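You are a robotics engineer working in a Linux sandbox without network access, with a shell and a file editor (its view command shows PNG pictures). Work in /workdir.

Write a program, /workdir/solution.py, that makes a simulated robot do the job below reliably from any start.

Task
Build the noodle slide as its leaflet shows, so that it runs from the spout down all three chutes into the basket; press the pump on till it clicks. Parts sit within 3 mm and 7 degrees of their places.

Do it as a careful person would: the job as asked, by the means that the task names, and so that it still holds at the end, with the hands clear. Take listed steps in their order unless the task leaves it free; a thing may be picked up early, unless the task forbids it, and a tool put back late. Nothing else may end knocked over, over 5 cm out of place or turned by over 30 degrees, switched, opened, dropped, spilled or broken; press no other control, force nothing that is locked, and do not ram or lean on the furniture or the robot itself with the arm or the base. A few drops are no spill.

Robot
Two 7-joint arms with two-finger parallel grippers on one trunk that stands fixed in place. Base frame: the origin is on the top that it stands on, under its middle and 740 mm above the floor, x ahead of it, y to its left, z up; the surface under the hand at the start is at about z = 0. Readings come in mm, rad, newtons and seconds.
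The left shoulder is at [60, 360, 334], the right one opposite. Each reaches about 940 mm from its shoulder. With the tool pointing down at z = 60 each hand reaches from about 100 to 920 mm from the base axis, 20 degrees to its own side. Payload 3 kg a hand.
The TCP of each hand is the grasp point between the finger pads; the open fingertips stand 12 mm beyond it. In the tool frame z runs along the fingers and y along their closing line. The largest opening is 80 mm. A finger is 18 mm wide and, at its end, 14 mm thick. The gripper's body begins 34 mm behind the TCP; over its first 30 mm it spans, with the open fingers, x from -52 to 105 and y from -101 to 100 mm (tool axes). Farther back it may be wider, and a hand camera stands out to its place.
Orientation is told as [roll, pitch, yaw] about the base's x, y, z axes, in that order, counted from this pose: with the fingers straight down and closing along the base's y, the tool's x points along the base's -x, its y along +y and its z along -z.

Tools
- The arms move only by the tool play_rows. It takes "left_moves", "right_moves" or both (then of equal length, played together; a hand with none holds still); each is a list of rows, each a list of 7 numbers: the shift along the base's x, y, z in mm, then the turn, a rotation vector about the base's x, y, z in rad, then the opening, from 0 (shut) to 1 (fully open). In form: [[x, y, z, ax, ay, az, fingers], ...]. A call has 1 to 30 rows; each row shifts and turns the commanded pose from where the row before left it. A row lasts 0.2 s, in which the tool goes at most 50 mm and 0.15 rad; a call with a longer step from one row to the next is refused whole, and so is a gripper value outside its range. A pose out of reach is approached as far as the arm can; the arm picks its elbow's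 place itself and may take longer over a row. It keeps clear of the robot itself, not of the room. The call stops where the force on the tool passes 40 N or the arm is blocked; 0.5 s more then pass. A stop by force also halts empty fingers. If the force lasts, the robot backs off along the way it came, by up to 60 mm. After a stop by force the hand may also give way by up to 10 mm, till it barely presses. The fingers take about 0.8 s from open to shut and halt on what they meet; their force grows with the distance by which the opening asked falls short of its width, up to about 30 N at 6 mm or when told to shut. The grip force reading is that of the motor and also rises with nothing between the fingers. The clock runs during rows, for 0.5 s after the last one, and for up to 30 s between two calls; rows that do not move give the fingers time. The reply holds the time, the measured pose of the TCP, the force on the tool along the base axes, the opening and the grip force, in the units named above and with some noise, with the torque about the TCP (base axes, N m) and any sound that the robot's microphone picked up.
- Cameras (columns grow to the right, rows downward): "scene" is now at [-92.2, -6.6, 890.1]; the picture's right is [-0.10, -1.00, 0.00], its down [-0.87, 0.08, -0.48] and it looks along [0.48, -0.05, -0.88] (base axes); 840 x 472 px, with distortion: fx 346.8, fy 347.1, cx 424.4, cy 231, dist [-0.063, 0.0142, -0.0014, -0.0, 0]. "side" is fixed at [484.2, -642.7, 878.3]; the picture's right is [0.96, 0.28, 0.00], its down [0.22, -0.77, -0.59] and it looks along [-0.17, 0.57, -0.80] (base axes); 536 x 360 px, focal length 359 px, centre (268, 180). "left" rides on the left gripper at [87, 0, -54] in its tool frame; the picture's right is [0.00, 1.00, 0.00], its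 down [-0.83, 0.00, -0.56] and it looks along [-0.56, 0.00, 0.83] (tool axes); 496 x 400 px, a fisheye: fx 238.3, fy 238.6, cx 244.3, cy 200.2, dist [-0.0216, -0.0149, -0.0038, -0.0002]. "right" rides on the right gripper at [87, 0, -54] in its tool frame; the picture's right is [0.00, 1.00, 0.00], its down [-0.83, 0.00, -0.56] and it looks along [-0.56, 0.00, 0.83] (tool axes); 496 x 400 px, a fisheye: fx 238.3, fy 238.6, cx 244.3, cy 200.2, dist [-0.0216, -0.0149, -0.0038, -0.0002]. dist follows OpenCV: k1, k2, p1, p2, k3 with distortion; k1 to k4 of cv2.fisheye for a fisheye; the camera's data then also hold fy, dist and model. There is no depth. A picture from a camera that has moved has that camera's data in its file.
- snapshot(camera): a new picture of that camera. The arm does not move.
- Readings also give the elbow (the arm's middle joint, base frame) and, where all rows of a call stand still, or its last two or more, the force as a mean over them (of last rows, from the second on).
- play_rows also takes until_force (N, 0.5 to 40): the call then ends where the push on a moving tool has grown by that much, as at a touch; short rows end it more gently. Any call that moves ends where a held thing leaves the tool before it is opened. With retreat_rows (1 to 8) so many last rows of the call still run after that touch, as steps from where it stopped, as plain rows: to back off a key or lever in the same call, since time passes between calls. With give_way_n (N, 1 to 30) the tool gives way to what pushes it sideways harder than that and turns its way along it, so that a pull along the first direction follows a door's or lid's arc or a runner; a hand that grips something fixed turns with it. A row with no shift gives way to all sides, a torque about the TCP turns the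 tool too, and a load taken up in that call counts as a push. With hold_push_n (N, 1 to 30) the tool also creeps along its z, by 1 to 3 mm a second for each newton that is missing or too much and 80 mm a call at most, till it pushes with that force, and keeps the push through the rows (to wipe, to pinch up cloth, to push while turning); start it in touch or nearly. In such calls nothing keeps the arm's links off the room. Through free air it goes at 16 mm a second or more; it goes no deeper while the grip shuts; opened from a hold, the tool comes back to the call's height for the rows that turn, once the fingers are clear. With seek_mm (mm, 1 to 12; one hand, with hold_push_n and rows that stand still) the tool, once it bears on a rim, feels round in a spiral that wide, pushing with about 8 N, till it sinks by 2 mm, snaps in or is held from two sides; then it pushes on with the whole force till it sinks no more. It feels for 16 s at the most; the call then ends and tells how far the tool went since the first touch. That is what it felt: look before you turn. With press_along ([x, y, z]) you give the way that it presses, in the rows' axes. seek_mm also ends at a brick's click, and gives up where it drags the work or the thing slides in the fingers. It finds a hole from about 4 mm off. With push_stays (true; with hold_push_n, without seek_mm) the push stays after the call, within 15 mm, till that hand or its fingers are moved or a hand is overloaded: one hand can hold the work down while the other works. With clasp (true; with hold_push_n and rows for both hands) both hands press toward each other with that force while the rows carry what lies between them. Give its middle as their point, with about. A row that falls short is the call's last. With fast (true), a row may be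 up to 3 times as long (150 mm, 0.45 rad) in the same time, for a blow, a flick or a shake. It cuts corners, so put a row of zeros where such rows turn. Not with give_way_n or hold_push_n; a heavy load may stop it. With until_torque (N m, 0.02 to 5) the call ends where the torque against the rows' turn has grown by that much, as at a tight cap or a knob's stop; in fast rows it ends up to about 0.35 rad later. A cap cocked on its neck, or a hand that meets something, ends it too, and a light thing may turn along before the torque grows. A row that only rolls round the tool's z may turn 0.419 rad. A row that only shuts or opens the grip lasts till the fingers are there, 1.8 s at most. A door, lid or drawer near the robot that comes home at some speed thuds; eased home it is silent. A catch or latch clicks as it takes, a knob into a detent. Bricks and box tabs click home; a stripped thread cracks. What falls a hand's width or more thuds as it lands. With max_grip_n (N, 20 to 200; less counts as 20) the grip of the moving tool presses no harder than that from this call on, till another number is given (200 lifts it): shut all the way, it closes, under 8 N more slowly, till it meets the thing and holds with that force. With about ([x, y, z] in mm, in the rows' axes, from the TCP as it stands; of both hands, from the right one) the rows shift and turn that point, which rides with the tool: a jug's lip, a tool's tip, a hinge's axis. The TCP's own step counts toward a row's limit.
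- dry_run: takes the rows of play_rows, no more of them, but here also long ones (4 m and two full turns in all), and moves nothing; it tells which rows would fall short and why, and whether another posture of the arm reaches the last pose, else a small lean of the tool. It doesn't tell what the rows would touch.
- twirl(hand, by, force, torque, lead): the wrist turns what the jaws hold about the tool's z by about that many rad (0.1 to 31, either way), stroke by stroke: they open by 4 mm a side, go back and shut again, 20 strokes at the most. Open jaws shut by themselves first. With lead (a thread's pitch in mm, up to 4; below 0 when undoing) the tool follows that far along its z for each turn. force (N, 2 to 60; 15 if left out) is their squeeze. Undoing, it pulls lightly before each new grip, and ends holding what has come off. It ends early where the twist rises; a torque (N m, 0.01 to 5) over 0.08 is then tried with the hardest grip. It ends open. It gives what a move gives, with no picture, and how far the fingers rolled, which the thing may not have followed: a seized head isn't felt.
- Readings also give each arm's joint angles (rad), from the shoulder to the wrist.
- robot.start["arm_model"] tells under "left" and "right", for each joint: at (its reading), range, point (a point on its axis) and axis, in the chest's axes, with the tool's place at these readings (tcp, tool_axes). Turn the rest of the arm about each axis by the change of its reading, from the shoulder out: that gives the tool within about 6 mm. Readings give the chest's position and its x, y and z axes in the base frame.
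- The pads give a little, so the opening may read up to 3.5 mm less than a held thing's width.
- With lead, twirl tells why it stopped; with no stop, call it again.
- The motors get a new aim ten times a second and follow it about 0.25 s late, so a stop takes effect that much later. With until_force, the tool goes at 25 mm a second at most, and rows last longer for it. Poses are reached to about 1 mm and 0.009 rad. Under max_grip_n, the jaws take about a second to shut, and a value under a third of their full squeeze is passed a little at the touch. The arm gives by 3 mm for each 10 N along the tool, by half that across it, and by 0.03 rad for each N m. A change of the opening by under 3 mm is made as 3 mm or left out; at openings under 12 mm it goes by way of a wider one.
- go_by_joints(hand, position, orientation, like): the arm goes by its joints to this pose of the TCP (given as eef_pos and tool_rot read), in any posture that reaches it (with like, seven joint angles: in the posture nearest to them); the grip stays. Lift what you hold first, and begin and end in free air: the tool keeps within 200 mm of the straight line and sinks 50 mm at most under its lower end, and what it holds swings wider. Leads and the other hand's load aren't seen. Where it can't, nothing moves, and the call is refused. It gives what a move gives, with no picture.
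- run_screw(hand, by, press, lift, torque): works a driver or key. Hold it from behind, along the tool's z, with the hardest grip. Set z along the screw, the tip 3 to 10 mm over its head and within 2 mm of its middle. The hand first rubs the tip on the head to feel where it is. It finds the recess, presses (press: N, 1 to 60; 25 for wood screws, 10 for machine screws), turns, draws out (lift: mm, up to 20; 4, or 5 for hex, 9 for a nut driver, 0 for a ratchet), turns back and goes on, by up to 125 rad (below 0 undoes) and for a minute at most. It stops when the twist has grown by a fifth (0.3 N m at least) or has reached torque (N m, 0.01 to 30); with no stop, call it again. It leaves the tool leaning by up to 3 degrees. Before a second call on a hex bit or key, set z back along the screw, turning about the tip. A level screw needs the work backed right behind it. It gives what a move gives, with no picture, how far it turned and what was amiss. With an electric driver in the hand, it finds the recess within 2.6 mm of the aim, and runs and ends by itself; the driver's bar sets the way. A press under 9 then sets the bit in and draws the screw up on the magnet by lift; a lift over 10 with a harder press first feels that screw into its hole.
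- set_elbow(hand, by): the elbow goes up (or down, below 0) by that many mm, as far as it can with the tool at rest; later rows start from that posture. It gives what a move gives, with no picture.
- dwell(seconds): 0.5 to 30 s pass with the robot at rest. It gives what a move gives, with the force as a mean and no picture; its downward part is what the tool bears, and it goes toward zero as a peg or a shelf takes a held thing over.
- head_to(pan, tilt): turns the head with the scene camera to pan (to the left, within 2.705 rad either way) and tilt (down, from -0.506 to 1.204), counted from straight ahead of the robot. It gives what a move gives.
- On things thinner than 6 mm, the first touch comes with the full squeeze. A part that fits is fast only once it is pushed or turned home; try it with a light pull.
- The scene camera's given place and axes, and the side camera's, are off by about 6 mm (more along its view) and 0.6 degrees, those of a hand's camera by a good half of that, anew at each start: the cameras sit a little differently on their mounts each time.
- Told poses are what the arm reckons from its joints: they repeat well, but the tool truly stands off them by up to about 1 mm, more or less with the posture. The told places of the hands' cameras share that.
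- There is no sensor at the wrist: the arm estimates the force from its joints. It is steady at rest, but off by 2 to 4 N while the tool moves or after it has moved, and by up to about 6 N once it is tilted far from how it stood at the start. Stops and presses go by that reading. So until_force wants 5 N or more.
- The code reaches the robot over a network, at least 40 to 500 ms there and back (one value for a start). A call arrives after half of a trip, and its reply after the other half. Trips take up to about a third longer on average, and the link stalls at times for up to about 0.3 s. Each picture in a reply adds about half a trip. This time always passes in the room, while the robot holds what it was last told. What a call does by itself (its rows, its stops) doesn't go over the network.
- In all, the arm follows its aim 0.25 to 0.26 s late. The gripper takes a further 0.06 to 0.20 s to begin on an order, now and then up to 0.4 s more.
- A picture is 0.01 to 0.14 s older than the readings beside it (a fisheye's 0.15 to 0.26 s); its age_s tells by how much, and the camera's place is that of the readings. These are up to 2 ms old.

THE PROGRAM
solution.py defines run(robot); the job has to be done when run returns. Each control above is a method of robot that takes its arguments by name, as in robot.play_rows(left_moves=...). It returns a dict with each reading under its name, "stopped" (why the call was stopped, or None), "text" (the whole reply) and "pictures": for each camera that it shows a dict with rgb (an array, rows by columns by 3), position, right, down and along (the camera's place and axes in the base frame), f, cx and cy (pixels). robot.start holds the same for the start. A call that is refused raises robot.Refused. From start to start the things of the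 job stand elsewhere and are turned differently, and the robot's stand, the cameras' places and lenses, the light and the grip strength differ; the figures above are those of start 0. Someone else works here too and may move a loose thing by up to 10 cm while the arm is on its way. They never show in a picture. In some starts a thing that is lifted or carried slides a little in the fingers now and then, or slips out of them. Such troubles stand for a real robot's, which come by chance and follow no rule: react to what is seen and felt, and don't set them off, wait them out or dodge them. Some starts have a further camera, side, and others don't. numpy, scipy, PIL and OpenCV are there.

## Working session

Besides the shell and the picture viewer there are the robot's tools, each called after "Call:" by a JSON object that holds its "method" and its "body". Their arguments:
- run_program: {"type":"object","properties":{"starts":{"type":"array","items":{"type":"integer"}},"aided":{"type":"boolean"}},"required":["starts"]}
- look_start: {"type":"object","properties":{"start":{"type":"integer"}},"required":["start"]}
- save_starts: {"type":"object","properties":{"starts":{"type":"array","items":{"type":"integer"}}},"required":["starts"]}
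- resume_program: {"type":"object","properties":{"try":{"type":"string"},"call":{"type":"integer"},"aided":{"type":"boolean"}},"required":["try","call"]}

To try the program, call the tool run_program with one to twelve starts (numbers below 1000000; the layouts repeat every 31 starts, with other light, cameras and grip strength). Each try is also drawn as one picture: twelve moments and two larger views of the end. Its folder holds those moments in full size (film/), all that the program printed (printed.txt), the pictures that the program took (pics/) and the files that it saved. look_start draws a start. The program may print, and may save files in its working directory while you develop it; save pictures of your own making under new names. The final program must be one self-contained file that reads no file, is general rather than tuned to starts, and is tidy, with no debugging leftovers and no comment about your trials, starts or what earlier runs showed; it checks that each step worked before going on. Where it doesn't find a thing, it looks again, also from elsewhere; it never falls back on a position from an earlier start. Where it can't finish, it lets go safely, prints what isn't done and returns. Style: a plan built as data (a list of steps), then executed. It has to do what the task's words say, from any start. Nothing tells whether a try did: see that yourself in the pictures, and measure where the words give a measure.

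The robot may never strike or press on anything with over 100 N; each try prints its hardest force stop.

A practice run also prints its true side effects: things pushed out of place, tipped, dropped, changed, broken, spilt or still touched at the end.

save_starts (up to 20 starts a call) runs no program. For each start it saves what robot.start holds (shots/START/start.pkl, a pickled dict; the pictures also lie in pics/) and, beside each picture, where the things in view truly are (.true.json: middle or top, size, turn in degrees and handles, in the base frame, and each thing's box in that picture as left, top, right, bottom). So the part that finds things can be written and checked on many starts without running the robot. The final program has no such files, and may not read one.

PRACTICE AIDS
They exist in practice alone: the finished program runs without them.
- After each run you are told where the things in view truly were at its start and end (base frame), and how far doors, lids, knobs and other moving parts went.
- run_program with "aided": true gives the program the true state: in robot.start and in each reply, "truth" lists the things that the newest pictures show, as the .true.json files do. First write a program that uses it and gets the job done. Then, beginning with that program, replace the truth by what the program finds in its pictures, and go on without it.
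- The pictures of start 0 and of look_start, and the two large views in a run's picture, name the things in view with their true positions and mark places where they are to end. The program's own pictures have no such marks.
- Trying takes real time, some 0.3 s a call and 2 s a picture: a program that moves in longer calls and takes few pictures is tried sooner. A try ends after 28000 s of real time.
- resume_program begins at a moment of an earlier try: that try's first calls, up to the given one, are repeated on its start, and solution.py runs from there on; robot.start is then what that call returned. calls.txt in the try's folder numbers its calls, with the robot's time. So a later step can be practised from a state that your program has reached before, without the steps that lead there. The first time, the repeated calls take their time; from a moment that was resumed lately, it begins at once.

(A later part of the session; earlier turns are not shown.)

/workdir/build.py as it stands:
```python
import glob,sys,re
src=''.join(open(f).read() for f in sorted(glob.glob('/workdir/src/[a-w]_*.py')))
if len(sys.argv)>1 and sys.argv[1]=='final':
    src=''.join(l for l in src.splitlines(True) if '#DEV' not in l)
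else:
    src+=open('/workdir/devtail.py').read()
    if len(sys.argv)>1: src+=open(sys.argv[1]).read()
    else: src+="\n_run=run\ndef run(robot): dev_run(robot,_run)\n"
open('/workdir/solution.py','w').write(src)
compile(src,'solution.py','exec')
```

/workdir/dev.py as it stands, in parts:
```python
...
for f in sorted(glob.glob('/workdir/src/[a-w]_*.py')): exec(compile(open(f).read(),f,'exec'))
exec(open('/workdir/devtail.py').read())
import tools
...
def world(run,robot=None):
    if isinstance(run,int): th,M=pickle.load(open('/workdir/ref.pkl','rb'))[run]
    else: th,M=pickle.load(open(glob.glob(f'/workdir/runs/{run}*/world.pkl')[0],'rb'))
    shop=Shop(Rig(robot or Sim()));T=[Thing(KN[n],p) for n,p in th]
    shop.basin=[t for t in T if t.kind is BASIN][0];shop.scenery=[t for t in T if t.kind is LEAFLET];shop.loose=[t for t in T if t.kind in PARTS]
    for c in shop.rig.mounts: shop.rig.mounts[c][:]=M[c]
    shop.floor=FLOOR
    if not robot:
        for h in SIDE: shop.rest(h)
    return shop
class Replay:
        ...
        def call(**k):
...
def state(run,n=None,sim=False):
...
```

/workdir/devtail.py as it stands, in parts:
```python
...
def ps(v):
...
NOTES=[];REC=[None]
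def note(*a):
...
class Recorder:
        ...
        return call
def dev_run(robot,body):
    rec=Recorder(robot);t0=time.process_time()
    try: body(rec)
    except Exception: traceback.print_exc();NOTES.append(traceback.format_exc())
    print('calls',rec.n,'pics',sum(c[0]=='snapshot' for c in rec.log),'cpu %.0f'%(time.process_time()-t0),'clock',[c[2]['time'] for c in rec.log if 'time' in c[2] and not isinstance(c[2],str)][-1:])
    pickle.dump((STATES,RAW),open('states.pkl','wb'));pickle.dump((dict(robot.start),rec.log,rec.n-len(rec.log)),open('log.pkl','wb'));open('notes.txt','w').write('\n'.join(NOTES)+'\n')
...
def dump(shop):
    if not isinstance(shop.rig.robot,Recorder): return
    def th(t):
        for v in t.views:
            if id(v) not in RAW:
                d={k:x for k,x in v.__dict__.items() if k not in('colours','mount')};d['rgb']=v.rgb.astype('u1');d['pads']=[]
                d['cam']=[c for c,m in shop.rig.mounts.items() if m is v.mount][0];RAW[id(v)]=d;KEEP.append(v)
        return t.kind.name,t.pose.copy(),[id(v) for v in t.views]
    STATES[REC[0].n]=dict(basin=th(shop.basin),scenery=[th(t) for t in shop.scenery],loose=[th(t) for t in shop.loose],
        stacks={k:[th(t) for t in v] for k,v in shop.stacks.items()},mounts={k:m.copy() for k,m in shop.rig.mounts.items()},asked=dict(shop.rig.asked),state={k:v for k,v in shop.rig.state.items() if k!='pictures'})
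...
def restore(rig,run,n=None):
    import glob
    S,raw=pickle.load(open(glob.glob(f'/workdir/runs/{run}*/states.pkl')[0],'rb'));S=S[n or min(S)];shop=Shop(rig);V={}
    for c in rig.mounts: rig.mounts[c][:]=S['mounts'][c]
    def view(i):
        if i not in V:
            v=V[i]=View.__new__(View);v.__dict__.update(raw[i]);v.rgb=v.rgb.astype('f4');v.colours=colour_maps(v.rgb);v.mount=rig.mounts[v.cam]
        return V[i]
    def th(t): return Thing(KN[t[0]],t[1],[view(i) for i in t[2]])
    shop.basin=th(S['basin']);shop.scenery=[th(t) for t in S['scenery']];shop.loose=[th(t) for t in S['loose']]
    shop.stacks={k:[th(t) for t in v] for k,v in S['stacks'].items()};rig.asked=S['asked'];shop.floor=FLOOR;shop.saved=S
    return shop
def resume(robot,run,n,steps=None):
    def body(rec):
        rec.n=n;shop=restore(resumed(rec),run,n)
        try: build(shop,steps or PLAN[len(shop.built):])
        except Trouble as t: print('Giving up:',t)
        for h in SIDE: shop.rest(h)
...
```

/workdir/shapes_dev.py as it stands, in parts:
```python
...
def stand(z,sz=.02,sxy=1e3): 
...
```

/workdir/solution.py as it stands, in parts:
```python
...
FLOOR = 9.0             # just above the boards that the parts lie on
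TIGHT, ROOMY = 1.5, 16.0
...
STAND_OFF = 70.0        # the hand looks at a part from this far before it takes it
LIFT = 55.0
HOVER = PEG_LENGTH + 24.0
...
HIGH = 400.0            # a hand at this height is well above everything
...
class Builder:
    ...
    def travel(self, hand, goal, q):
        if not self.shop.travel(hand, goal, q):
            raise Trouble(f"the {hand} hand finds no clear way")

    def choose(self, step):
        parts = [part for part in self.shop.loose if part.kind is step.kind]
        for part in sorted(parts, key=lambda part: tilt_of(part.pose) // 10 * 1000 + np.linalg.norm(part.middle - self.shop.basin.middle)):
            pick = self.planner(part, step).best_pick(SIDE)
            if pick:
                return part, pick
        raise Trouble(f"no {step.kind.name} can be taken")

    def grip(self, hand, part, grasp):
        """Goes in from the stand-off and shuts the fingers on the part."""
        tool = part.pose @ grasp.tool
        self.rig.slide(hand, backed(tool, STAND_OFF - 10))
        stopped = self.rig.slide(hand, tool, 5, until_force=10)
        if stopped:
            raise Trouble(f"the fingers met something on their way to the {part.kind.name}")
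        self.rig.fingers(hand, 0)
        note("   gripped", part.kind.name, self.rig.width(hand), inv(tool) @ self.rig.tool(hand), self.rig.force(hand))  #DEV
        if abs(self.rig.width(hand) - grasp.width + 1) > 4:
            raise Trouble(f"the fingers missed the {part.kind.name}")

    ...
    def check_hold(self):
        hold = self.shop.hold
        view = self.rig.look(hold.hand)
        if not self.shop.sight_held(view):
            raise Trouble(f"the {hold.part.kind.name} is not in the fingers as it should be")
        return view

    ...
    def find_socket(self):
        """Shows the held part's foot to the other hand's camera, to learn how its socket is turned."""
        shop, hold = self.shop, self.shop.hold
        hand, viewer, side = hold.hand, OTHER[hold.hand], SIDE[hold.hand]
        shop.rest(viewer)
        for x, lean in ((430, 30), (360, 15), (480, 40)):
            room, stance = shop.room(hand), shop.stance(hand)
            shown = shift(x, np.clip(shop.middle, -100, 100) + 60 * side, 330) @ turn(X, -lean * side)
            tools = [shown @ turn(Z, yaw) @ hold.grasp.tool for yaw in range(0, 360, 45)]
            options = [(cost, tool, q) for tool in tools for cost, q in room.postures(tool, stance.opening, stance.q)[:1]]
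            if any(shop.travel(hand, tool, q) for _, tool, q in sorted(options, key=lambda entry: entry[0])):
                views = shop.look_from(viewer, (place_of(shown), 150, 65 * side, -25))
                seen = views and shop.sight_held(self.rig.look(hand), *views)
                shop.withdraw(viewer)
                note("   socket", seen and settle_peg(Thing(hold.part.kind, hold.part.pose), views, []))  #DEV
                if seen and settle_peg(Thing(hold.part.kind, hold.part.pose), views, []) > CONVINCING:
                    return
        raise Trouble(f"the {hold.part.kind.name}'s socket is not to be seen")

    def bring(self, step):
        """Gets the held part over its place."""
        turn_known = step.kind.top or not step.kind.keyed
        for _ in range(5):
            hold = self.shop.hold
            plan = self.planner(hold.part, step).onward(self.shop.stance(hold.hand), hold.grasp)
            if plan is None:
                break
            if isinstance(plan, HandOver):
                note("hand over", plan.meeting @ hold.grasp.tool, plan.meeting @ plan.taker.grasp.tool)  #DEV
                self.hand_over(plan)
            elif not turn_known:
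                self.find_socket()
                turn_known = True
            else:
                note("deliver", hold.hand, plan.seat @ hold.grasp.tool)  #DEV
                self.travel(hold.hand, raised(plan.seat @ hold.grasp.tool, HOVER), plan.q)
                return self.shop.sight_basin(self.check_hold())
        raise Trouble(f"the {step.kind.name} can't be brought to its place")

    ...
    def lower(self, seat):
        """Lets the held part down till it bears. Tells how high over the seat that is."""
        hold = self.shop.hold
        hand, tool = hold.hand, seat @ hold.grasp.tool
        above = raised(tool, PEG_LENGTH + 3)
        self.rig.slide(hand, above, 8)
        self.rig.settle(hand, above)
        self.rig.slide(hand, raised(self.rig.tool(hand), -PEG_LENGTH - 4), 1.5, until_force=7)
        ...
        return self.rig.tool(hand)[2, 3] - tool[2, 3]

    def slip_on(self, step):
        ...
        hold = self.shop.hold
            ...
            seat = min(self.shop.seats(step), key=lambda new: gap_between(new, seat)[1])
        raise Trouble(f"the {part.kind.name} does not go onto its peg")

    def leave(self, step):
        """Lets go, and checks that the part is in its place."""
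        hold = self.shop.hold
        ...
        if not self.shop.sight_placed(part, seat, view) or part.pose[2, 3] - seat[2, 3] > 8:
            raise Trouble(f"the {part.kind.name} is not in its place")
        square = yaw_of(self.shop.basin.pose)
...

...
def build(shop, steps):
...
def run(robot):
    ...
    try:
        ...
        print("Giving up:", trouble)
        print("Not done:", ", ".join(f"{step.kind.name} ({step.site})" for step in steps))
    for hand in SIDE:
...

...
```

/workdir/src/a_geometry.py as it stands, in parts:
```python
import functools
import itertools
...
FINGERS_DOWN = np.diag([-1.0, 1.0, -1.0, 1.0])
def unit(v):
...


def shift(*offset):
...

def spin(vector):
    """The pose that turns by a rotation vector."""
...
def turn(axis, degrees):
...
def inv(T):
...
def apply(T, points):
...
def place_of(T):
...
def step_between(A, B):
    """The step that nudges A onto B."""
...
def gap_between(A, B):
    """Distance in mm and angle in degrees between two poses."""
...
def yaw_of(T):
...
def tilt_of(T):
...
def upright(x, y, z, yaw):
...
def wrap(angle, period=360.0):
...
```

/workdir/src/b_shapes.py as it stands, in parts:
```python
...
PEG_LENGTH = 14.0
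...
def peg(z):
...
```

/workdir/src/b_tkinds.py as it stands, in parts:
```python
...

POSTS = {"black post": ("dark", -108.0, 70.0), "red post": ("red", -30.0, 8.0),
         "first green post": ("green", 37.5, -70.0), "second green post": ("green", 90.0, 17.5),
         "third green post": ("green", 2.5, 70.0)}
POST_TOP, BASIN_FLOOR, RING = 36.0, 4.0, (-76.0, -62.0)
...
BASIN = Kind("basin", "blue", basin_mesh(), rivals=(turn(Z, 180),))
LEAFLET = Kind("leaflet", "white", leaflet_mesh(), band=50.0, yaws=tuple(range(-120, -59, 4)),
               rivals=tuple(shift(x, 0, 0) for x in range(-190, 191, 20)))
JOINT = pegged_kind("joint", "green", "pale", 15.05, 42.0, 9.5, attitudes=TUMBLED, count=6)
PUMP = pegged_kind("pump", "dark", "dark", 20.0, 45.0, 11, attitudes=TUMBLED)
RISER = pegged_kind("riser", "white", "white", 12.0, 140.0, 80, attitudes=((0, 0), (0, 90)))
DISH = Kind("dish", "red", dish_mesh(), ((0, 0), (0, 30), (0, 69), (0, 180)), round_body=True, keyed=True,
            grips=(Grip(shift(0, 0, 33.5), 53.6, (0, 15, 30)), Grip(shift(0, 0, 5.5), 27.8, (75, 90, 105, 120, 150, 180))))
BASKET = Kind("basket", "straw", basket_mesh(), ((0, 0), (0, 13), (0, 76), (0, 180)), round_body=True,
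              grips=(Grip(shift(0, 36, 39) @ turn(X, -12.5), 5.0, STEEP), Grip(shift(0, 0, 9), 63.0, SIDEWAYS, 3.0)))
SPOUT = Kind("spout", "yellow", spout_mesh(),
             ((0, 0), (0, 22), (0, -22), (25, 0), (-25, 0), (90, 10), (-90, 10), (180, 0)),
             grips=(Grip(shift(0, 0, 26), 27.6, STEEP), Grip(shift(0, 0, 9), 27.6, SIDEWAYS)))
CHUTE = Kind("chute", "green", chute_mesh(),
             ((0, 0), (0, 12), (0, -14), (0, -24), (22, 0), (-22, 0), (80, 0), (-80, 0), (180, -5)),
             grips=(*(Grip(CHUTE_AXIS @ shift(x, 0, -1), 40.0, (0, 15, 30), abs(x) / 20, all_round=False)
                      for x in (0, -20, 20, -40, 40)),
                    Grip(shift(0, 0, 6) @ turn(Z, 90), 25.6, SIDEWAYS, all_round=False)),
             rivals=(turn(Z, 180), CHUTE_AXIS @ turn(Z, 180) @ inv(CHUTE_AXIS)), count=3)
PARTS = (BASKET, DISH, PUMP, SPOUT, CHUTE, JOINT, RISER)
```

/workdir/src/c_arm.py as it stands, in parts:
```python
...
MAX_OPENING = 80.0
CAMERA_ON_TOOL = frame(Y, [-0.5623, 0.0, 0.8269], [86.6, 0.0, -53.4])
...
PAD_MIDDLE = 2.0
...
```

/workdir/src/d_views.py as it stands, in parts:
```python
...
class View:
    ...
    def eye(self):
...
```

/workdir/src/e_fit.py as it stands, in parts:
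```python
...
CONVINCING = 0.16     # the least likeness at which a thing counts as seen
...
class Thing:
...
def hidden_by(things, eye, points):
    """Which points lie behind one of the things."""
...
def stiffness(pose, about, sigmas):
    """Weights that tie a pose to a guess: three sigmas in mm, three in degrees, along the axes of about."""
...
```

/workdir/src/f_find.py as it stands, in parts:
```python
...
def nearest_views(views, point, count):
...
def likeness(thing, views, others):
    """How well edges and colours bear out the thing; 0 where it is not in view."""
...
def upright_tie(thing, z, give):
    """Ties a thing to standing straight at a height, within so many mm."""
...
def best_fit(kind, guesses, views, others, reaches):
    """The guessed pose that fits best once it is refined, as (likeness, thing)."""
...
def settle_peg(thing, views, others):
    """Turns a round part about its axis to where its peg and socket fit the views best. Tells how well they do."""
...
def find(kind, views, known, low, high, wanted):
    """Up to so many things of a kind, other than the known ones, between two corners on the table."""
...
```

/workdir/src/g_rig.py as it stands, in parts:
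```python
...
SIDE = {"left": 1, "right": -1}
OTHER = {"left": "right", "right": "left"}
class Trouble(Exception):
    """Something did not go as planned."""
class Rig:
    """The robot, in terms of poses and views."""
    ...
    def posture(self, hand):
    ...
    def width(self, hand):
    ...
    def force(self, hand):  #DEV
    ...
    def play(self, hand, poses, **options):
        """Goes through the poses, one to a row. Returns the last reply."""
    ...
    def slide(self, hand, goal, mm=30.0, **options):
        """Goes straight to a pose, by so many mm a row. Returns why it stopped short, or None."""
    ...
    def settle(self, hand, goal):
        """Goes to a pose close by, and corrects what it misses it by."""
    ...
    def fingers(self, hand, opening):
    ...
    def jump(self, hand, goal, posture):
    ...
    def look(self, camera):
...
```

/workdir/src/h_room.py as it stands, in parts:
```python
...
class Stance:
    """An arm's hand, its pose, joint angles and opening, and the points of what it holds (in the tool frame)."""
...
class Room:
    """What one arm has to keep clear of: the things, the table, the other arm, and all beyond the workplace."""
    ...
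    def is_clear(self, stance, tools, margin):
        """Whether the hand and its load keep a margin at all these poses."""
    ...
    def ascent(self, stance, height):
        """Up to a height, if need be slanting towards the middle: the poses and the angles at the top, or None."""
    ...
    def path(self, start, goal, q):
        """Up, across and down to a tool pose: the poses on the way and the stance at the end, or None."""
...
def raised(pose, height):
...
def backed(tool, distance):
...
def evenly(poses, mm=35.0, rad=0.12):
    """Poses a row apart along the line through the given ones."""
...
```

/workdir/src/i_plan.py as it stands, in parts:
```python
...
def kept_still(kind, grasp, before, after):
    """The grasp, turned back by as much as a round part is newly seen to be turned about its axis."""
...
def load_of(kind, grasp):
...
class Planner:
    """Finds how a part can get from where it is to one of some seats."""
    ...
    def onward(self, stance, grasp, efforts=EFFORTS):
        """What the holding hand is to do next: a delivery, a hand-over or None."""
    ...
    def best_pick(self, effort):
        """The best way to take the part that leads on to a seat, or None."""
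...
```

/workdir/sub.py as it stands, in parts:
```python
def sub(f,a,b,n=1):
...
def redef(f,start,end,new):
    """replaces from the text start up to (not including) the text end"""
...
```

```bash
cd /workdir && cat > src/j_shop.py <<'E'


# ---------------------------------------------------------------------------
# What is known about the workplace, and how the hands get about in it
# ---------------------------------------------------------------------------

LEVELS = (0.0, BASIN_FLOOR, 8.0)    # what a part can stand on: the table, the basin, a board
UNSEEN_TOP = 170.0      # no part stands higher on the table than this
PARTS_REACH = 560.0     # the parts lie up to this far to either side of the basin


@dataclass
class Hold:
    hand: str
    part: Thing
    grasp: Grasp
    source: np.ndarray      # where the part was taken from
    troubles: int = 0


def viewpoint(target, distance, yaw, elevation):
    """The tool pose from which the hand's camera looks at a point."""
    tool = turn(Z, yaw) @ turn(Y, elevation - 56) @ FINGERS_DOWN
    camera = tool @ CAMERA_ON_TOOL
    return shift(np.asarray(target) - camera[:3, 2] * distance - place_of(camera)) @ tool


class Shop:
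    def __init__(self, rig):
        self.rig = rig
        self.basin = None
        self.loose = []
        self.stacks = {site: [] for site in (*POSTS, "ring")}
        self.floor = UNSEEN_TOP
        self.hold = None
        self.failed = []        # tool poses of grasps that went wrong
        self.surprises = []     # pictures that did not show what was expected

    @property
    def middle(self):
        return self.basin.middle[1] if self.basin else 0.0

    @property
    def built(self):
        return [part for stack in self.stacks.values() for part in stack]

    @property
    def free_hands(self):
        return [hand for hand in SIDE if not (self.hold and self.hold.hand == hand)]

    def things(self, *without):
        return [thing for thing in (self.basin, *self.built, *self.loose, self.hold and self.hold.part)
                if thing is not None and thing not in without]

    def missing(self, kind):
        return kind.count - sum(thing.kind is kind for thing in self.things())

    def stance(self, hand):
        stance = Stance(hand, self.rig.tool(hand), self.rig.posture(hand), self.rig.width(hand))
        if hand not in self.free_hands:
            stance.load = load_of(self.hold.part.kind, self.hold.grasp)
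        return stance

    def resting(self, hand):
        tool = shift(380, SIDE[hand] * max(450, SIDE[hand] * self.middle + 420), 450) @ FINGERS_DOWN
        return Stance(hand, tool, self.rig.arms[hand].postures(tool, (0.0,))[0][0, 0])

    def room(self, hand, without=None, other=None):
        bounds = np.array([[-300, min(-620, self.middle - 620)], [780, self.middle + 640]])
        things = self.things(without, self.hold and self.hold.part)
        return Room(self.rig, hand, things, other or self.stance(OTHER[hand]), bounds, self.floor)

    def seats(self, step):
        """The poses in which the step's part is in its place."""
        if step.site == "ring":
            return [self.basin.pose @ shift(*RING, BASIN_FLOOR) @ turn(Z, yaw) for yaw in range(0, 360, 30)]
        top = self.basin.pose @ shift(*POSTS[step.site][1:], POST_TOP)
        for below in self.stacks[step.site][:step.level]:
            top = below.pose @ shift(0, 0, below.kind.top)
        return [top @ turn(Z, heading) for heading in step.headings]

    def spots(self, part, source):
        """Poses in which a part can be put aside, upright or as it lay: where it was, or before the basin."""
        others = cKDTree(np.concatenate([thing.skin for thing in self.things(part)]))
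        places = [(x, self.middle + y, 0.0) for x in (170, 200) for y in (0, -70, 70)]
        poses = [source]
        for place, yaw, attitude in itertools.product(places, range(0, 360, 45), (np.eye(4), source)):
            pose = turn(Z, yaw) @ shift(-apply(attitude, part.kind.mesh.middle)) @ attitude
            poses.append(shift(place - Z * apply(pose, part.kind.mesh.corners)[:, 2].min()) @ pose)
        return [pose for pose in poses if pose is source or others.query(apply(pose, part.kind.mesh.skin))[0].min() > 20]

    # Moving

    def go(self, hand, poses):
        stopped = self.rig.play(hand, [*poses, poses[-1]])["stopped"]
        distance, angle = gap_between(self.rig.tool(hand), poses[-1])
        if stopped or distance > 5 or angle > 3:
            raise Trouble(f"the {hand} hand ended {distance:.0f} mm and {angle:.0f} degrees short ({stopped})")

    def climb(self, hand):
        stance = self.stance(hand)
        if stance.tool[2, 3] < HIGH - 10:
            way = self.room(hand).ascent(stance, HIGH)
            note("   blind climb", hand, stance.tool, stance.q) if not way else None  #DEV
            self.rig.play(hand, way[0] if way else evenly([stance.tool, raised(stance.tool, HIGH - stance.tool[2, 3])]))
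            if self.rig.tool(hand)[2, 3] < HIGH - 70:
                raise Trouble(f"the {hand} hand can't get up")

    def rest(self, hand):
        resting = self.resting(hand)
        if np.abs(self.rig.posture(hand) - resting.q).max() > 0.3 or max(gap_between(self.rig.tool(hand), resting.tool)) > 8:
            self.climb(hand)
            self.rig.jump(hand, resting.tool, resting.q)

    def travel(self, hand, goal, q):
        """Brings a hand to a pose, if there is a clear way. An empty one takes up the posture q on the way."""
        room, stance = self.room(hand), self.stance(hand)
        way = room.path(stance, goal, q)
        if hand in self.free_hands and (way is None or np.abs(way[1].q - q).max() > 0.4):
            above = room.ascent(Stance(hand, goal, q, stance.opening), HIGH)
            if above:
                self.climb(hand)
                self.rig.jump(hand, above[0][-1], above[1])
                way = [*above[0][::-1], goal], None
        if way:
            self.go(hand, way[0])
        return way is not None

    def withdraw(self, hand):
        """Takes a hand to its resting place, by a planned way if there is one."""
        resting = self.resting(hand)
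        if not self.travel(hand, resting.tool, resting.q):
            self.rest(hand)

    # Looking over the table

    def look_from(self, hand, tools):
        """A picture from the first of the poses that the hand can get to, as a list; empty if there is none."""
        room, stance = self.room(hand), self.stance(hand)
        for tool in tools:
            postures = room.postures(tool, stance.opening, stance.q)
            if postures and room.is_clear(stance, [tool], ROOMY) and self.travel(hand, tool, postures[0][1]):
                return [self.rig.look(hand)]
        return []

    def look_at(self, hand, target, distance, yaw, elevation):
        swings = (0, 20, -20, 40, -40, 70, -70)
        return self.look_from(hand, [viewpoint(target, distance, yaw + swing, elevation) for swing in swings])

    def look_over(self, hand):
        """Pictures of the basin and of the table on this hand's side of it."""
        side, centre = SIDE[hand], place_of(self.basin.pose)
        y = centre[1] + side * 310
        self.rest(OTHER[hand])
        sights = ((centre, 320, -75 * side, 60), (centre + 60 * X, 380, 0, 75), (centre, 320, 50 * side, 60),
                  ((350, y + 50 * side, 20), 340, 60 * side, 58), ((430, y, 20), 340, 0, 62),
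                  ((300, y, 20), 380, 0, 90), ((330, y, 20), 340, -150 * side, 60))
        return [view for sight in sights for view in self.look_at(hand, *sight)]

    def look_around(self, target, distance=310, count=4):
        """Pictures of a place from several sides."""
        views = []
        for hand in sorted(self.free_hands, key=lambda hand: -SIDE[hand] * (target[1] - self.middle)):
            tools = [viewpoint(target, distance, -yaw * SIDE[hand], elevation) for elevation in (60, 85, 48)
                     for yaw in (-90, -60, -30, 0, 30, 60, 90, 120, 150, 180, -150, -120)]
            while len(views) < count and tools:
                self.rest(OTHER[hand])
                new = self.look_from(hand, tools := [tool for tool in tools if all(
                    np.linalg.norm(place_of(tool @ CAMERA_ON_TOOL) - view.eye) > 0.55 * distance for view in views)])
                views, tools = views + new, tools if new else []
        return views

    def find_basin(self):
        for pan, aside in ((0.25, 0), (0.0, 150), (0.55, 150), (-0.4, 0)):
            for hand in SIDE:
                tool = shift(-aside, 0, aside / 2) @ self.resting(hand).tool
                self.climb(hand)
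                self.rig.jump(hand, tool, self.rig.arms[hand].postures(tool, (0.0,))[0][0, 0])
            self.rig.call("head_to", pan=pan, tilt=1.1)
            found = find(BASIN, [self.rig.look("scene")], [], (200, -300), (520, 450), 1)
            if found:
                return found[0]
        raise Trouble("the basin is not to be seen")

    def survey(self):
        """Finds the basin, the leaflet and the parts, and how the hands' cameras sit on their mounts."""
        self.basin, self.loose = None, []
        self.basin = self.find_basin()
        views = [view for hand in SIDE for view in self.look_over(hand)]
        self.basin = best_fit(BASIN, [self.basin.pose, self.basin.pose @ turn(Z, 180)], views, [], (14, 10, 7, 5))[1]
        self.calibrate(views, (12, 9, 7, 5, 4, 3, 2, 2))
        self.find_missing(views)
        self.calibrate(views, (3, 2, 2))
        self.search()

    def calibrate(self, views, reaches):
        fit([self.basin], views, self.things(self.basin), reaches, upright_tie(self.basin, 0.2, 0.1),
            [self.rig.mounts[hand] for hand in SIDE])
        note("basin", self.basin.pose, likeness(self.basin, views, []), *self.rig.mounts.values())  #DEV

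    def find_missing(self, views):
        for kind in filter(self.missing, (LEAFLET, *PARTS)):
            x, reach = ((500, 750), 250) if kind is LEAFLET else ((60, 680), PARTS_REACH)
            low, high = np.column_stack([x, self.middle + np.array([-reach, reach])])
            for thing in find(kind, views, self.things(), low, high, self.missing(kind)):
                self.loose.append(thing)
                if kind in PARTS:
                    self.refine(thing, thing.views)

    def is_gone(self, thing, views):
        """Whether the views look at the thing's place, and it is not there."""
        others = self.things(thing)
        close = nearest_views([v for v in views if not hidden_by(others, v.eye, thing.middle[None])[0]], thing.middle, 4)
        return len(close) > 1 and self.sight(thing, close, 0.4, 1)[0] < 0.8 * CONVINCING

    def take_stock(self, views):
        """Drops from the books what the views show to be gone, and looks in them for all that is missing."""
        close = [view for view in nearest_views(views, self.basin.middle, 5) if np.linalg.norm(view.eye - self.basin.middle) < 450]
        if len(close) > 1 and not self.follow_basin(close):
            centre = self.basin.middle[:2]
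            for found in find(BASIN, close, [], centre - 130, centre + 130, 1):
                self.move_basin(found.pose)
                self.follow_basin(close)
        gone = [part for part in self.loose if part.kind in PARTS and self.is_gone(part, views)]
        note("gone", *(p.kind.name for p in gone), *(p.pose for p in gone)) if gone else None  #DEV
        self.loose = [thing for thing in self.loose if thing not in gone]
        self.find_missing(views)
        for stack in self.stacks.values():
            if stack and not self.missing(stack[-1].kind) and self.is_gone(stack[-1], views):
                part = stack.pop()
                note("doubted", part.kind.name, part.pose)  #DEV
                self.find_missing(views)
                if self.missing(part.kind):
                    stack.append(part)

    def search(self):
        """Looks from more places for as long as something is missing."""
        self.floor = UNSEEN_TOP
        for x, y in ((370, 0), (220, -280), (220, 280), (500, -280), (500, 280), (170, 0), (560, 0)):
            if any(map(self.missing, (LEAFLET, *PARTS))):
                note("search", x, y, *(k.name for k in (LEAFLET, *PARTS) if self.missing(k)))  #DEV
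                self.take_stock(self.look_around(np.array([x, self.middle + y, 20]), 340))
        self.floor = FLOOR

    def look_again(self, place):
        """Finds out what has moved near a place."""
        for hand in SIDE:
            self.climb(hand)
        self.floor = UNSEEN_TOP
        views, self.surprises = self.surprises + self.look_around(np.array([*place[:2], 20])), []
        self.take_stock(views)
        self.search()

    # Looking closely

    def sight(self, part, views, mm, degrees, reaches=(3, 2, 2)):
        """The pose near the known one that fits the views, as (likeness, pose)."""
        seen, others = Thing(part.kind, part.pose), self.things(part)
        tie = part.pose, stiffness(part.pose, part.pose, [mm] * 3 + [degrees] * 3)
        fit([seen], views, others, reaches, {seen: tie})
        return likeness(seen, views, others), seen.pose

    def refine(self, part, views):
        """Fits a loose part to all views of it, and stands it straight where they allow that."""
        others = self.things(part)
        fit([part], views, others, (3, 2))
        if part.kind.keyed:
            settle_peg(part, views, others)
        fit([part], views, others, (2, 2))
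        level = min(LEVELS, key=lambda z: abs(z - part.pose[2, 3]))
        if tilt_of(part.pose) < 7 and abs(level - part.pose[2, 3]) < 2.5:
            straight = Thing(part.kind, part.pose)
            fit([straight], views, others, (3, 2, 2), upright_tie(straight, level, 0.15))
            if likeness(straight, views, others) > 0.85 * likeness(part, views, others):
                part.pose = straight.pose
        note(part.kind.name, part.pose, likeness(part, views, others), len(views))  #DEV

    def move_basin(self, pose):
        move = pose @ inv(self.basin.pose)
        for thing in (self.basin, *self.built):
            thing.pose = move @ thing.pose

    def follow_basin(self, views):
        """Follows the basin, and what is built on it, to where the views show it close by. Tells whether they do."""
        seen, others = Thing(BASIN, self.basin.pose), self.things(self.basin)
        guess = upright(*place_of(seen.pose)[:2], 0, yaw_of(seen.pose))
        fit([seen], views, others, (5, 3, 2, 2), {seen: (guess, stiffness(guess, guess, [20, 20, 0.7, 0.15, 0.15, 10]))})
        score = likeness(seen, views, others)
        note("   basin seen", inv(self.basin.pose) @ seen.pose, score)  #DEV
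        if score > CONVINCING:
            self.move_basin(seen.pose)
        return score > CONVINCING

    def sight_basin(self, view):
        if not self.follow_basin([view]):
            raise Trouble("the basin is not where it was")

    def sight_loose(self, part, view):
        """Checks that a loose part is still where it was, and adds the view to those of it."""
        score, pose = self.sight(part, [view], 1, 3, (6, 4, 3, 2))
        aside = np.cross(apply(pose, part.kind.mesh.middle) - part.middle, unit(part.middle - view.eye))
        note("   loose seen", inv(part.pose) @ pose, score, np.linalg.norm(aside))  #DEV
        if score < CONVINCING or np.linalg.norm(aside) > 2.5:
            self.loose.remove(part)
            self.surprises.append(view)
            raise Trouble(f"the {part.kind.name} is not where it was")
        part.views = [view, *part.views[:5]]
        self.refine(part, part.views)

    def is_held(self):
        return self.rig.asked[self.hold.hand] == 0 and self.rig.width(self.hold.hand) > max(1.0, self.hold.grasp.width / 3)

    def sight_held(self, *views):
        """Finds how the part now sits in the fingers. Tells whether it is seen there."""
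        hold, tool = self.hold, self.rig.tool(self.hold.hand)
        part, others = hold.part, self.things(hold.part)
        part.pose = tool @ inv(hold.grasp.tool)
        pads, tried = tool @ shift(0, 0, PAD_MIDDLE), []
        slips = [(sunk, Y * pitch) for sunk in (0, 6, 12) for pitch in (0, 12, -12, 28, -28)]
        for sunk, swing in slips + [(0, X * 4), (0, X * -4), (0, Z * 5), (0, Z * -5)]:
            seen = Thing(part.kind, raised(pads @ spin(np.radians(swing)) @ inv(pads) @ part.pose, -sunk))
            for reaches in ((8, 6, 4, 3), (2, 2)):
                fit([seen], views, others, reaches, {seen: (seen.pose, stiffness(seen.pose, pads, [1.5, 1, 1.5, 3, 3, 3]))})
                if part.kind.keyed and len(reaches) > 2:
                    settle_peg(seen, views, others)
            tried.append((likeness(seen, views, others), seen.pose))
            if len(tried) == 1 and tried[0][0] > 2 * CONVINCING and np.linalg.norm(seen.middle - part.middle) < 2:
                break
        score, pose = max(tried, key=lambda entry: entry[0])
        note("   held seen", inv(tool) @ pose @ inv(part.pose) @ tool, score, len(tried))  #DEV
        if score > 0.75 * CONVINCING:
            part.pose, hold.grasp = pose, replace(hold.grasp, tool=inv(pose) @ tool)
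        return score > 0.75 * CONVINCING

    def sight_placed(self, part, seat, view):
        """Finds a part that stands free over its seat, at any height on the peg. Tells whether it is seen there."""
        others, tried = self.things(part), []
        for height in (0, 4, 8, 12):
            seen = Thing(part.kind, raised(seat, height))
            tie = seen.pose, stiffness(seen.pose, seen.pose, [0.5, 0.5, 3, 1, 1, 3])
            fit([seen], [view], others, (5, 4, 3, 2, 2), {seen: tie})
            tried.append((likeness(seen, [view], others), seen.pose))
        score, part.pose = max(tried, key=lambda entry: entry[0])
        note("   placed", inv(seat) @ part.pose, score, np.array([t[0] * 100 for t in tried]).round())  #DEV
        return score > CONVINCING
E
cat > src/k_work.py <<'E'


# ---------------------------------------------------------------------------
# Taking, passing and fitting parts
# ---------------------------------------------------------------------------

TWISTS = (0, 6, -6, 13, -13, 21, -21)       # degrees to try where a socket does not go onto its peg
PUSHES = (12, 18, 25, 32, 39, 40)           # newtons to try till a part clicks


class Builder:
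    def __init__(self, shop):
        self.shop, self.rig = shop, shop.rig
        self.inspected = False

    def travel(self, hand, goal, q):
        if not self.shop.travel(hand, goal, q):
            raise Trouble(f"the {hand} hand finds no clear way")

    def back_off(self, hand, grasp):
        """Opens the fingers and draws the hand back along them."""
        self.rig.fingers(hand, max(grasp.opening, self.rig.width(hand) + 4 * (self.rig.asked[hand] == 0)))
        self.rig.slide(hand, backed(self.rig.tool(hand), STAND_OFF), 10)

    # Taking

    def choose(self, step):
        """The part that is easiest to get to the step's place, and how to take it."""
        shop = self.shop
        parts = sorted((part for part in shop.loose if part.kind is step.kind),
                       key=lambda part: (tilt_of(part.pose) // 10, np.linalg.norm(part.middle - shop.basin.middle)))
        planners = [Planner(shop, part, shop.seats(step)) for part in parts]
        for effort, planner in itertools.product(EFFORTS, planners):
            pick = planner.best_pick(effort)
            if pick:
                note("effort", EFFORTS.index(effort)) if effort is not EFFORTS[0] else None  #DEV
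                return planner.part, pick
        raise Trouble(f"no {step.kind.name} can be taken" if parts else f"no {step.kind.name} is to be seen")

    def grip(self, hand, part, grasp):
        """Goes in from the stand-off and shuts the fingers on the part."""
        tool = part.pose @ grasp.tool
        self.rig.slide(hand, backed(tool, STAND_OFF - 10))
        stopped = self.rig.slide(hand, tool, 5, until_force=10)
        if not stopped and gap_between(self.rig.tool(hand), tool)[0] < 4:
            self.rig.fingers(hand, 0)
        note("   gripped", part.kind.name, self.rig.width(hand), inv(tool) @ self.rig.tool(hand), self.rig.force(hand))  #DEV
        if self.rig.asked[hand] or abs(self.rig.width(hand) - grasp.width + 1) > 3.5:
            self.shop.failed.append(tool)
            self.back_off(hand, grasp)
            raise Trouble(f"the fingers did not get hold of the {part.kind.name}")
        return replace(grasp, tool=inv(part.pose) @ self.rig.tool(hand))

    def take(self, step):
        shop, rig = self.shop, self.rig
        part, pick = self.choose(step)
        for _ in range(3):
            hand, before = pick.hand, part.pose
            note("pick", hand, part.pose, part.pose @ pick.grasp.tool, pick.grasp.lean)  #DEV
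            shop.rest(OTHER[hand])
            rig.fingers(hand, pick.grasp.opening)
            self.travel(hand, backed(part.pose @ pick.grasp.tool, STAND_OFF), pick.q)
            shop.sight_loose(part, rig.look(hand))
            grasp = kept_still(part.kind, pick.grasp, before, part.pose)
            if abs(wrap(yaw_of(inv(before) @ part.pose), 90)) < 6 or not part.kind.top:
                break
            part, pick = self.choose(step)
        else:
            raise Trouble(f"the {part.kind.name}'s peg is not seen clearly")
        grasp = self.grip(hand, part, grasp)
        shop.loose.remove(part)
        shop.hold = Hold(hand, part, grasp, part.pose)
        rig.slide(hand, raised(rig.tool(hand), LIFT), 5, until_force=15)
        self.check_hold()

    def check_hold(self):
        hold = self.shop.hold
        if not self.shop.is_held():
            raise Trouble(f"the {hold.part.kind.name} has slipped out of the fingers")
        view = self.rig.look(hold.hand)
        if not self.shop.sight_held(view):
            raise Trouble(f"the {hold.part.kind.name} is not in the fingers as it should be")
        return view

    # Carrying

    def hand_over(self, plan):
        shop, rig, hold = self.shop, self.rig, self.shop.hold
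        giver, taker, part, given = hold.hand, plan.taker.hand, hold.part, hold.grasp
        note("hand over", plan.meeting @ hold.grasp.tool, plan.meeting @ plan.taker.grasp.tool)  #DEV
        self.travel(giver, plan.meeting @ given.tool, plan.giver_q)
        rig.fingers(taker, plan.taker.grasp.opening)
        self.travel(taker, backed(plan.meeting @ plan.taker.grasp.tool, STAND_OFF), plan.taker.q)
        before = rig.tool(giver) @ inv(given.tool)
        if not (shop.is_held() and shop.sight_held(rig.look(giver), rig.look(taker))):
            raise Trouble(f"the {part.kind.name} is not in the fingers as it should be")
        grasp = kept_still(part.kind, plan.taker.grasp, before, part.pose)
        if gap_between(part.pose @ grasp.tool, plan.meeting @ plan.taker.grasp.tool)[1] > 6 or np.linalg.norm(
                part.middle - apply(before, part.kind.mesh.middle)) > 3:
            raise Trouble(f"the {part.kind.name} has slid in the fingers")
        hold.grasp, hold.hand = self.grip(taker, part, grasp), taker
        self.back_off(giver, given)
        shop.withdraw(giver)
        self.check_hold()

    def find_socket(self):
        """Shows the held part's foot to the other hand's camera, to learn how its socket is turned."""
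        shop, hold = self.shop, self.shop.hold
        hand, viewer, side = hold.hand, OTHER[hold.hand], SIDE[hold.hand]
        for x, lean in ((430, 30), (360, 15), (480, 40)):
            room, stance = shop.room(hand), shop.stance(hand)
            shown = shift(x, np.clip(shop.middle, -100, 100) + 60 * side, 330) @ turn(X, -lean * side)
            tools = [shown @ turn(Z, yaw) @ hold.grasp.tool for yaw in range(0, 360, 45)]
            options = [(cost, tool, q) for tool in tools for cost, q in room.postures(tool, stance.opening, stance.q)[:1]]
            if any(shop.travel(hand, tool, q) for _, tool, q in sorted(options, key=lambda entry: entry[0])):
                views = shop.look_at(viewer, place_of(shown), 150, 65 * side, -25)
                seen = views and shop.sight_held(self.rig.look(hand), *views)
                shop.withdraw(viewer)
                note("   socket", seen and settle_peg(Thing(hold.part.kind, hold.part.pose), views, []))  #DEV
                if seen and settle_peg(Thing(hold.part.kind, hold.part.pose), views, []) > CONVINCING:
                    return
        raise Trouble(f"the {hold.part.kind.name}'s socket is not to be seen")

    def bring(self, seats, socket_hidden=False):
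        """Gets the held part over one of the seats. Tells which."""
        shop, hold = self.shop, self.shop.hold
        shop.rest(OTHER[hold.hand])
        for _ in range(6):
            plan = Planner(shop, hold.part, seats).onward(shop.stance(hold.hand), hold.grasp)
            if plan is None:
                hold.troubles += 1
                break
            if isinstance(plan, HandOver):
                self.hand_over(plan)
            elif socket_hidden:
                self.find_socket()
                socket_hidden = False
            else:
                note("deliver", hold.hand, plan.seat @ hold.grasp.tool)  #DEV
                self.travel(hold.hand, raised(plan.seat @ hold.grasp.tool, HOVER), plan.q)
                return plan.seat
        raise Trouble(f"no way is found to set down the {hold.part.kind.name}")

    # Setting down

    def nearest_seat(self, step, pose):
        return min(self.shop.seats(step), key=lambda seat: gap_between(seat, pose)[1])

    def lower(self, seat, beyond=1.0):
        """Lets the held part down till it bears. Tells how high over the seat that is."""
        hold, rig = self.shop.hold, self.rig
        hand, tool = hold.hand, seat @ hold.grasp.tool
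        above = raised(tool, PEG_LENGTH + 3)
        if rig.slide(hand, above, 8):
            raise Trouble(f"the {hold.part.kind.name} did not get over its place")
        rig.settle(hand, above)
        rig.slide(hand, raised(rig.tool(hand), -PEG_LENGTH - 3 - beyond), 1.5, until_force=7)
        note("   lowered", step_between(tool, rig.tool(hand)) * [1, 1, 1, 57, 57, 57], rig.force(hand))  #DEV
        return rig.tool(hand)[2, 3] - tool[2, 3]

    def slip_on(self, step, seat):
        """Sets the part on its peg. Where it sticks at the tip, slackens the fingers to let it slide home."""
        shop, rig, hold = self.shop, self.rig, self.shop.hold
        hand, part = hold.hand, hold.part
        for twist in TWISTS:
            shop.sight_basin(self.check_hold())
            seat = self.nearest_seat(step, seat)
            if gap_between(seat, part.pose)[1] > 30 or tilt_of(part.pose) > 8:
                raise Trouble(f"the {part.kind.name} has slid in the fingers")
            if self.lower(seat @ turn(Z, twist)) < 3:
                return seat
            rig.fingers(hand, hold.grasp.width + 5)
            seen = shop.sight_placed(part, seat @ turn(Z, twist), rig.look(hand))
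            if seen and part.pose[2, 3] - seat[2, 3] < 7:
                return seat
            rig.fingers(hand, 0)
            rig.slide(hand, raised(rig.tool(hand), HOVER - PEG_LENGTH), 4)
        raise Trouble(f"the {part.kind.name} does not go onto its peg")

    def leave(self, step, seat):
        """Lets go, and checks that the part is in its place."""
        shop, hold = self.shop, self.shop.hold
        part, shop.hold = hold.part, None
        self.back_off(hold.hand, hold.grasp)
        view = self.rig.look(hold.hand)
        part.pose = seat
        shop.stacks[step.site].append(part)
        shop.follow_basin([view])
        seat = part.pose
        seen = shop.sight_placed(part, seat, view)
        if not seen or part.pose[2, 3] - seat[2, 3] > 5:
            part.views = [view]
            shop.loose += [shop.stacks[step.site].pop()]
            raise Trouble(f"the {part.kind.name} is not in its place")
        square = yaw_of(shop.basin.pose)
        yaw = square + wrap(yaw_of(part.pose) - square, 90 if part.kind.top else 360)
        part.pose = upright(*place_of(part.pose)[:2], seat[2, 3], yaw)

    def put_aside(self):
        """Sets the held part down on a free spot."""
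        shop, hold = self.shop, self.shop.hold
        self.lower(self.bring(shop.spots(hold.part, hold.source)), 10)
        hold.part.pose, hold.part.views = self.rig.tool(hold.hand) @ inv(hold.grasp.tool), []
        shop.loose.append(hold.part)
        shop.hold = None
        self.back_off(hold.hand, hold.grasp)

    # The kinds of step

    def fit(self, step):
        self.inspected = False
        if self.shop.hold and (self.shop.hold.troubles > 2 or self.shop.hold.part.kind is not step.kind):
            self.put_aside()
        if not self.shop.hold:
            self.take(step)
        seat = self.bring(self.shop.seats(step), step.kind.keyed and not step.kind.top)
        self.leave(step, self.slip_on(step, seat))

    def press(self, step):
        """Presses on the part's peg with shut fingers, harder each time, till it clicks."""
        shop, rig = self.shop, self.rig
        part = shop.stacks[step.site][step.level]
        above = raised(part.pose, part.kind.top + PEG_LENGTH + 30)
        options = []
        for hand in SIDE:
            room, stance = shop.room(hand, other=shop.resting(OTHER[hand])), shop.stance(hand)
            for tool in (above @ turn(Z, yaw) @ FINGERS_DOWN for yaw in range(0, 360, 30)):
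                if room.is_clear(stance, [tool], TIGHT):
                    options += [(cost, hand, tool, q) for cost, q in room.postures(tool, stance.opening, stance.q)[:1]]
        if not options:
            raise Trouble(f"no hand gets to the {part.kind.name}")
        _, hand, above, q = min(options, key=lambda entry: entry[0])
        shop.rest(OTHER[hand])
        self.travel(hand, above, q)
        rig.fingers(hand, 0)
        rig.settle(hand, above)
        for push in PUSHES:
            if not part.clicked:
                heard = len(rig.sounds)
                rig.slide(hand, raised(above, -42), 3 if push == PUSHES[-1] else 1.5, until_force=push)
                note("   pressed", push, rig.tool(hand)[2, 3] - above[2, 3], rig.sounds[heard:])  #DEV
                part.clicked = clicks(rig.sounds[heard:])
        rig.slide(hand, raised(above, 30), 10)
        rig.fingers(hand, MAX_OPENING)
        if not part.clicked:
            raise Trouble(f"the {part.kind.name} has not clicked")

    def inspect(self, step):
        """Looks the whole slide over, so that what has come off it is fitted again."""
        self.shop.floor = FLOOR
        self.shop.take_stock(self.shop.look_around(self.shop.basin.middle + 90 * Z, 360, 3))
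        self.inspected = True

    def is_done(self, step):
        if step.action == "inspect":
            return self.inspected
        parts = self.shop.stacks[step.site][step.level:]
        return bool(parts) and (step.action == "fit" or parts[0].clicked)

    def recover(self):
        """Gets the hands clear after some trouble, and finds out how things now stand."""
        shop, rig, hold = self.shop, self.rig, self.shop.hold
        place = place_of(rig.tool(hold.hand if hold else rig.last_moved))
        if hold and not shop.is_held():
            shop.hold = None
            rig.call("dwell", seconds=3)
        if gap_between(*map(rig.tool, SIDE))[0] < 250:
            shop.withdraw(shop.free_hands[0])
        if shop.hold:
            hold.troubles += 1
            shop.withdraw(hold.hand)
            place = shop.basin.middle
        shop.look_again(place)


def clicks(sounds):
    return any(word in sound for sound in sounds for word in ("snap", "click"))
E
cat > src/l_job.py <<'E'


# ---------------------------------------------------------------------------
# The job, in the leaflet's order
# ---------------------------------------------------------------------------

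@dataclass(frozen=True)
class Step:
    action: str
    kind: Kind = BASIN
    site: str = "all"
    level: int = 0                          # how many parts are under it
    headings: tuple = (0, 90, 180, 270)     # degrees from the basin's x axis that it may face

    def __str__(self):
        return f"{self.action} {self.kind.name} ({self.site})"


PLAN = [
    Step("fit", DISH, "red post"),
    Step("fit", BASKET, "ring"),
    Step("fit", PUMP, "black post"),
    Step("press", PUMP, "black post"),
    Step("fit", JOINT, "first green post"),
    Step("fit", CHUTE, "first green post", 1, (180,)),
    Step("fit", JOINT, "second green post"),
    Step("fit", JOINT, "second green post", 1),
    Step("fit", CHUTE, "second green post", 2, (-90,)),
    Step("fit", JOINT, "third green post"),
    Step("fit", JOINT, "third green post", 1),
    Step("fit", JOINT, "third green post", 2),
    Step("fit", CHUTE, "third green post", 3, (0,)),
    Step("fit", RISER, "black post", 1),
    Step("fit", SPOUT, "black post", 2, (0,)),
    Step("inspect"),
]
MOST_TROUBLES = 8       # in any one step


def carry_out(builder):
    """Does the first step that is not done, for as long as there is one. Returns the steps that are left."""
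    troubles, troubled = collections.Counter(), False
    while (left := [step for step in PLAN if not builder.is_done(step)]) and troubles[left[0]] < MOST_TROUBLES:
        try:
            if troubled:
                builder.recover()
            else:
                dump(builder.shop)  #DEV
                note("STEP", left[0], left[0].level)  #DEV
                getattr(builder, left[0].action)(left[0])
            troubled = False
        except Trouble as trouble:
            print(f"{left[0]}: {trouble}")
            note("TROUBLE", trouble)  #DEV
            troubles[left[0]] += 1
            troubled = True
    return left


def clear_hands(builder):
    shop = builder.shop
    if shop.hold and shop.is_held():
        builder.put_aside()
    for hand in SIDE:
        shop.rest(hand)
        builder.rig.fingers(hand, MAX_OPENING)


def run(robot):
    builder, left = Builder(Shop(Rig(robot))), PLAN
    try:
        builder.shop.survey()
        left = carry_out(builder)
        clear_hands(builder)
    except Trouble as trouble:
        print("Giving up:", trouble)
    print("Not done: " + ", ".join(map(str, left)) if left else "The slide is built.")
E
python - <<'E'
from sub import *
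sub('a_geo','import functools','import collections\nimport functools')
sub('devtail.py',"scenery=[th(t) for t in shop.scenery],","")
sub('devtail.py',"return t.kind.name,t.pose.copy(),[id(v) for v in t.views]","return t.kind.name,t.pose.copy(),[id(v) for v in t.views],t.clicked")
sub('devtail.py',"Thing(KN[t[0]],t[1],[view(i) for i in t[2]])","Thing(KN[t[0]],t[1],[view(i) for i in t[2]],(*t,True)[3])")
sub('devtail.py',"shop.scenery=[th(t) for t in S['scenery']];shop.loose=[th(t) for t in S['loose']]","shop.loose=[th(t) for t in S['loose']+S.get('scenery',[])]")
sub('devtail.py',"if not isinstance(shop.rig.robot,Recorder): return","if not isinstance(shop.rig.robot,Recorder) or shop.hold: return")
redef('devtail.py',"        try: build(shop","    dev_run(robot,body)","        B=Builder(shop);print('left',len(carry_out(B)));clear_hands(B)\n")
sub('dev.py',"shop.scenery=[t for t in T if t.kind is LEAFLET];shop.loose=[t for t in T if t.kind in PARTS]","shop.loose=[t for t in T if t.kind is not BASIN]")
E
cat > t15.py <<'E'
from dev import *
STEPS=[s for s in PLAN if s.action=='fit']
def getworld(r): return world(r) if isinstance(r,int) else state(*r.split(':')[:1],*map(int,r.split(':')[1:]),sim=True)
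def upto(r,k):
    shop=getworld(r);B=Builder(shop)
    for st in STEPS[:k]:
        if B.is_done(st): continue
        part=min([p for p in shop.loose if p.kind is st.kind],key=lambda part: tilt_of(part.pose) // 10 * 1000 + np.linalg.norm(part.middle - shop.basin.middle))
        shop.loose.remove(part);part.pose=shop.seats(st)[0];shop.stacks[st.site].append(part)
    return shop,B,STEPS[k]
E
cat > t13.py <<'E'
from t15 import *
for r in eval(sys.argv[1]):
    shop=getworld(r);B=Builder(shop);line=str(r)
    for st in STEPS:
        if B.is_done(st): continue
        t0=time.process_time();NOTES.clear()
        try:
            part,pick=B.choose(st);e=NOTES[-1][-1] if NOTES else '0'
            if e!='0' or tilt_of(part.pose)>5: line+=' %s:%s%s'%(st.kind.name[:2],pick.hand[0],e)
        except Trouble as e:
            part=[p for p in shop.loose if p.kind is st.kind][0];line+=' %s%d:FAIL%s'%(st.kind.name[:2],STEPS.index(st),ps(part.pose))
        dt=time.process_time()-t0
        if dt>15: line+='(%s %.0fs)'%(st.kind.name[:2],dt)
        shop.loose.remove(part);part.pose=shop.seats(st)[0];shop.stacks[st.site].append(part)
    print(line,flush=True)
E
export OMP_NUM_THREADS=1 OPENBLAS_NUM_THREADS=1; (timeout 550 python t13.py "[3,0,6,9,14]" > tmp/p1.txt 2>&1 &  timeout 550 python t13.py "[21,18,23,24,30]" > tmp/p2.txt 2>&1; wait); cat tmp/p1.txt tmp/p2.txt
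```

```text
3 pu:l3 jo:r1 jo:r3 sp:l1
0 pu:r3 jo:l1 ch:l1
6 di:l1 pu:l1 jo:l1 jo:l1 jo:l1 jo:r3 sp:l0
9 ba:r0 pu:l1 jo:l1 jo:l1 jo:r3
14 pu:l1 jo:r1 ch:l0
21 di:r1 pu:l1 jo:l1 jo:r1 ch:r1
18 pu:l1 jo:r1 jo:r1
23 pu:l1 jo:l1 jo:l1 jo:r3 ch:l3
24 pu:r6 jo:l1 jo:l1 jo:r3 jo9:FAIL(187.0 -134.6 14.6 y178.3 t88.8) jo:l1
30 pu:r3 jo:l1
```

```bash
cd /workdir && python build.py
```

```text
(no output)
```

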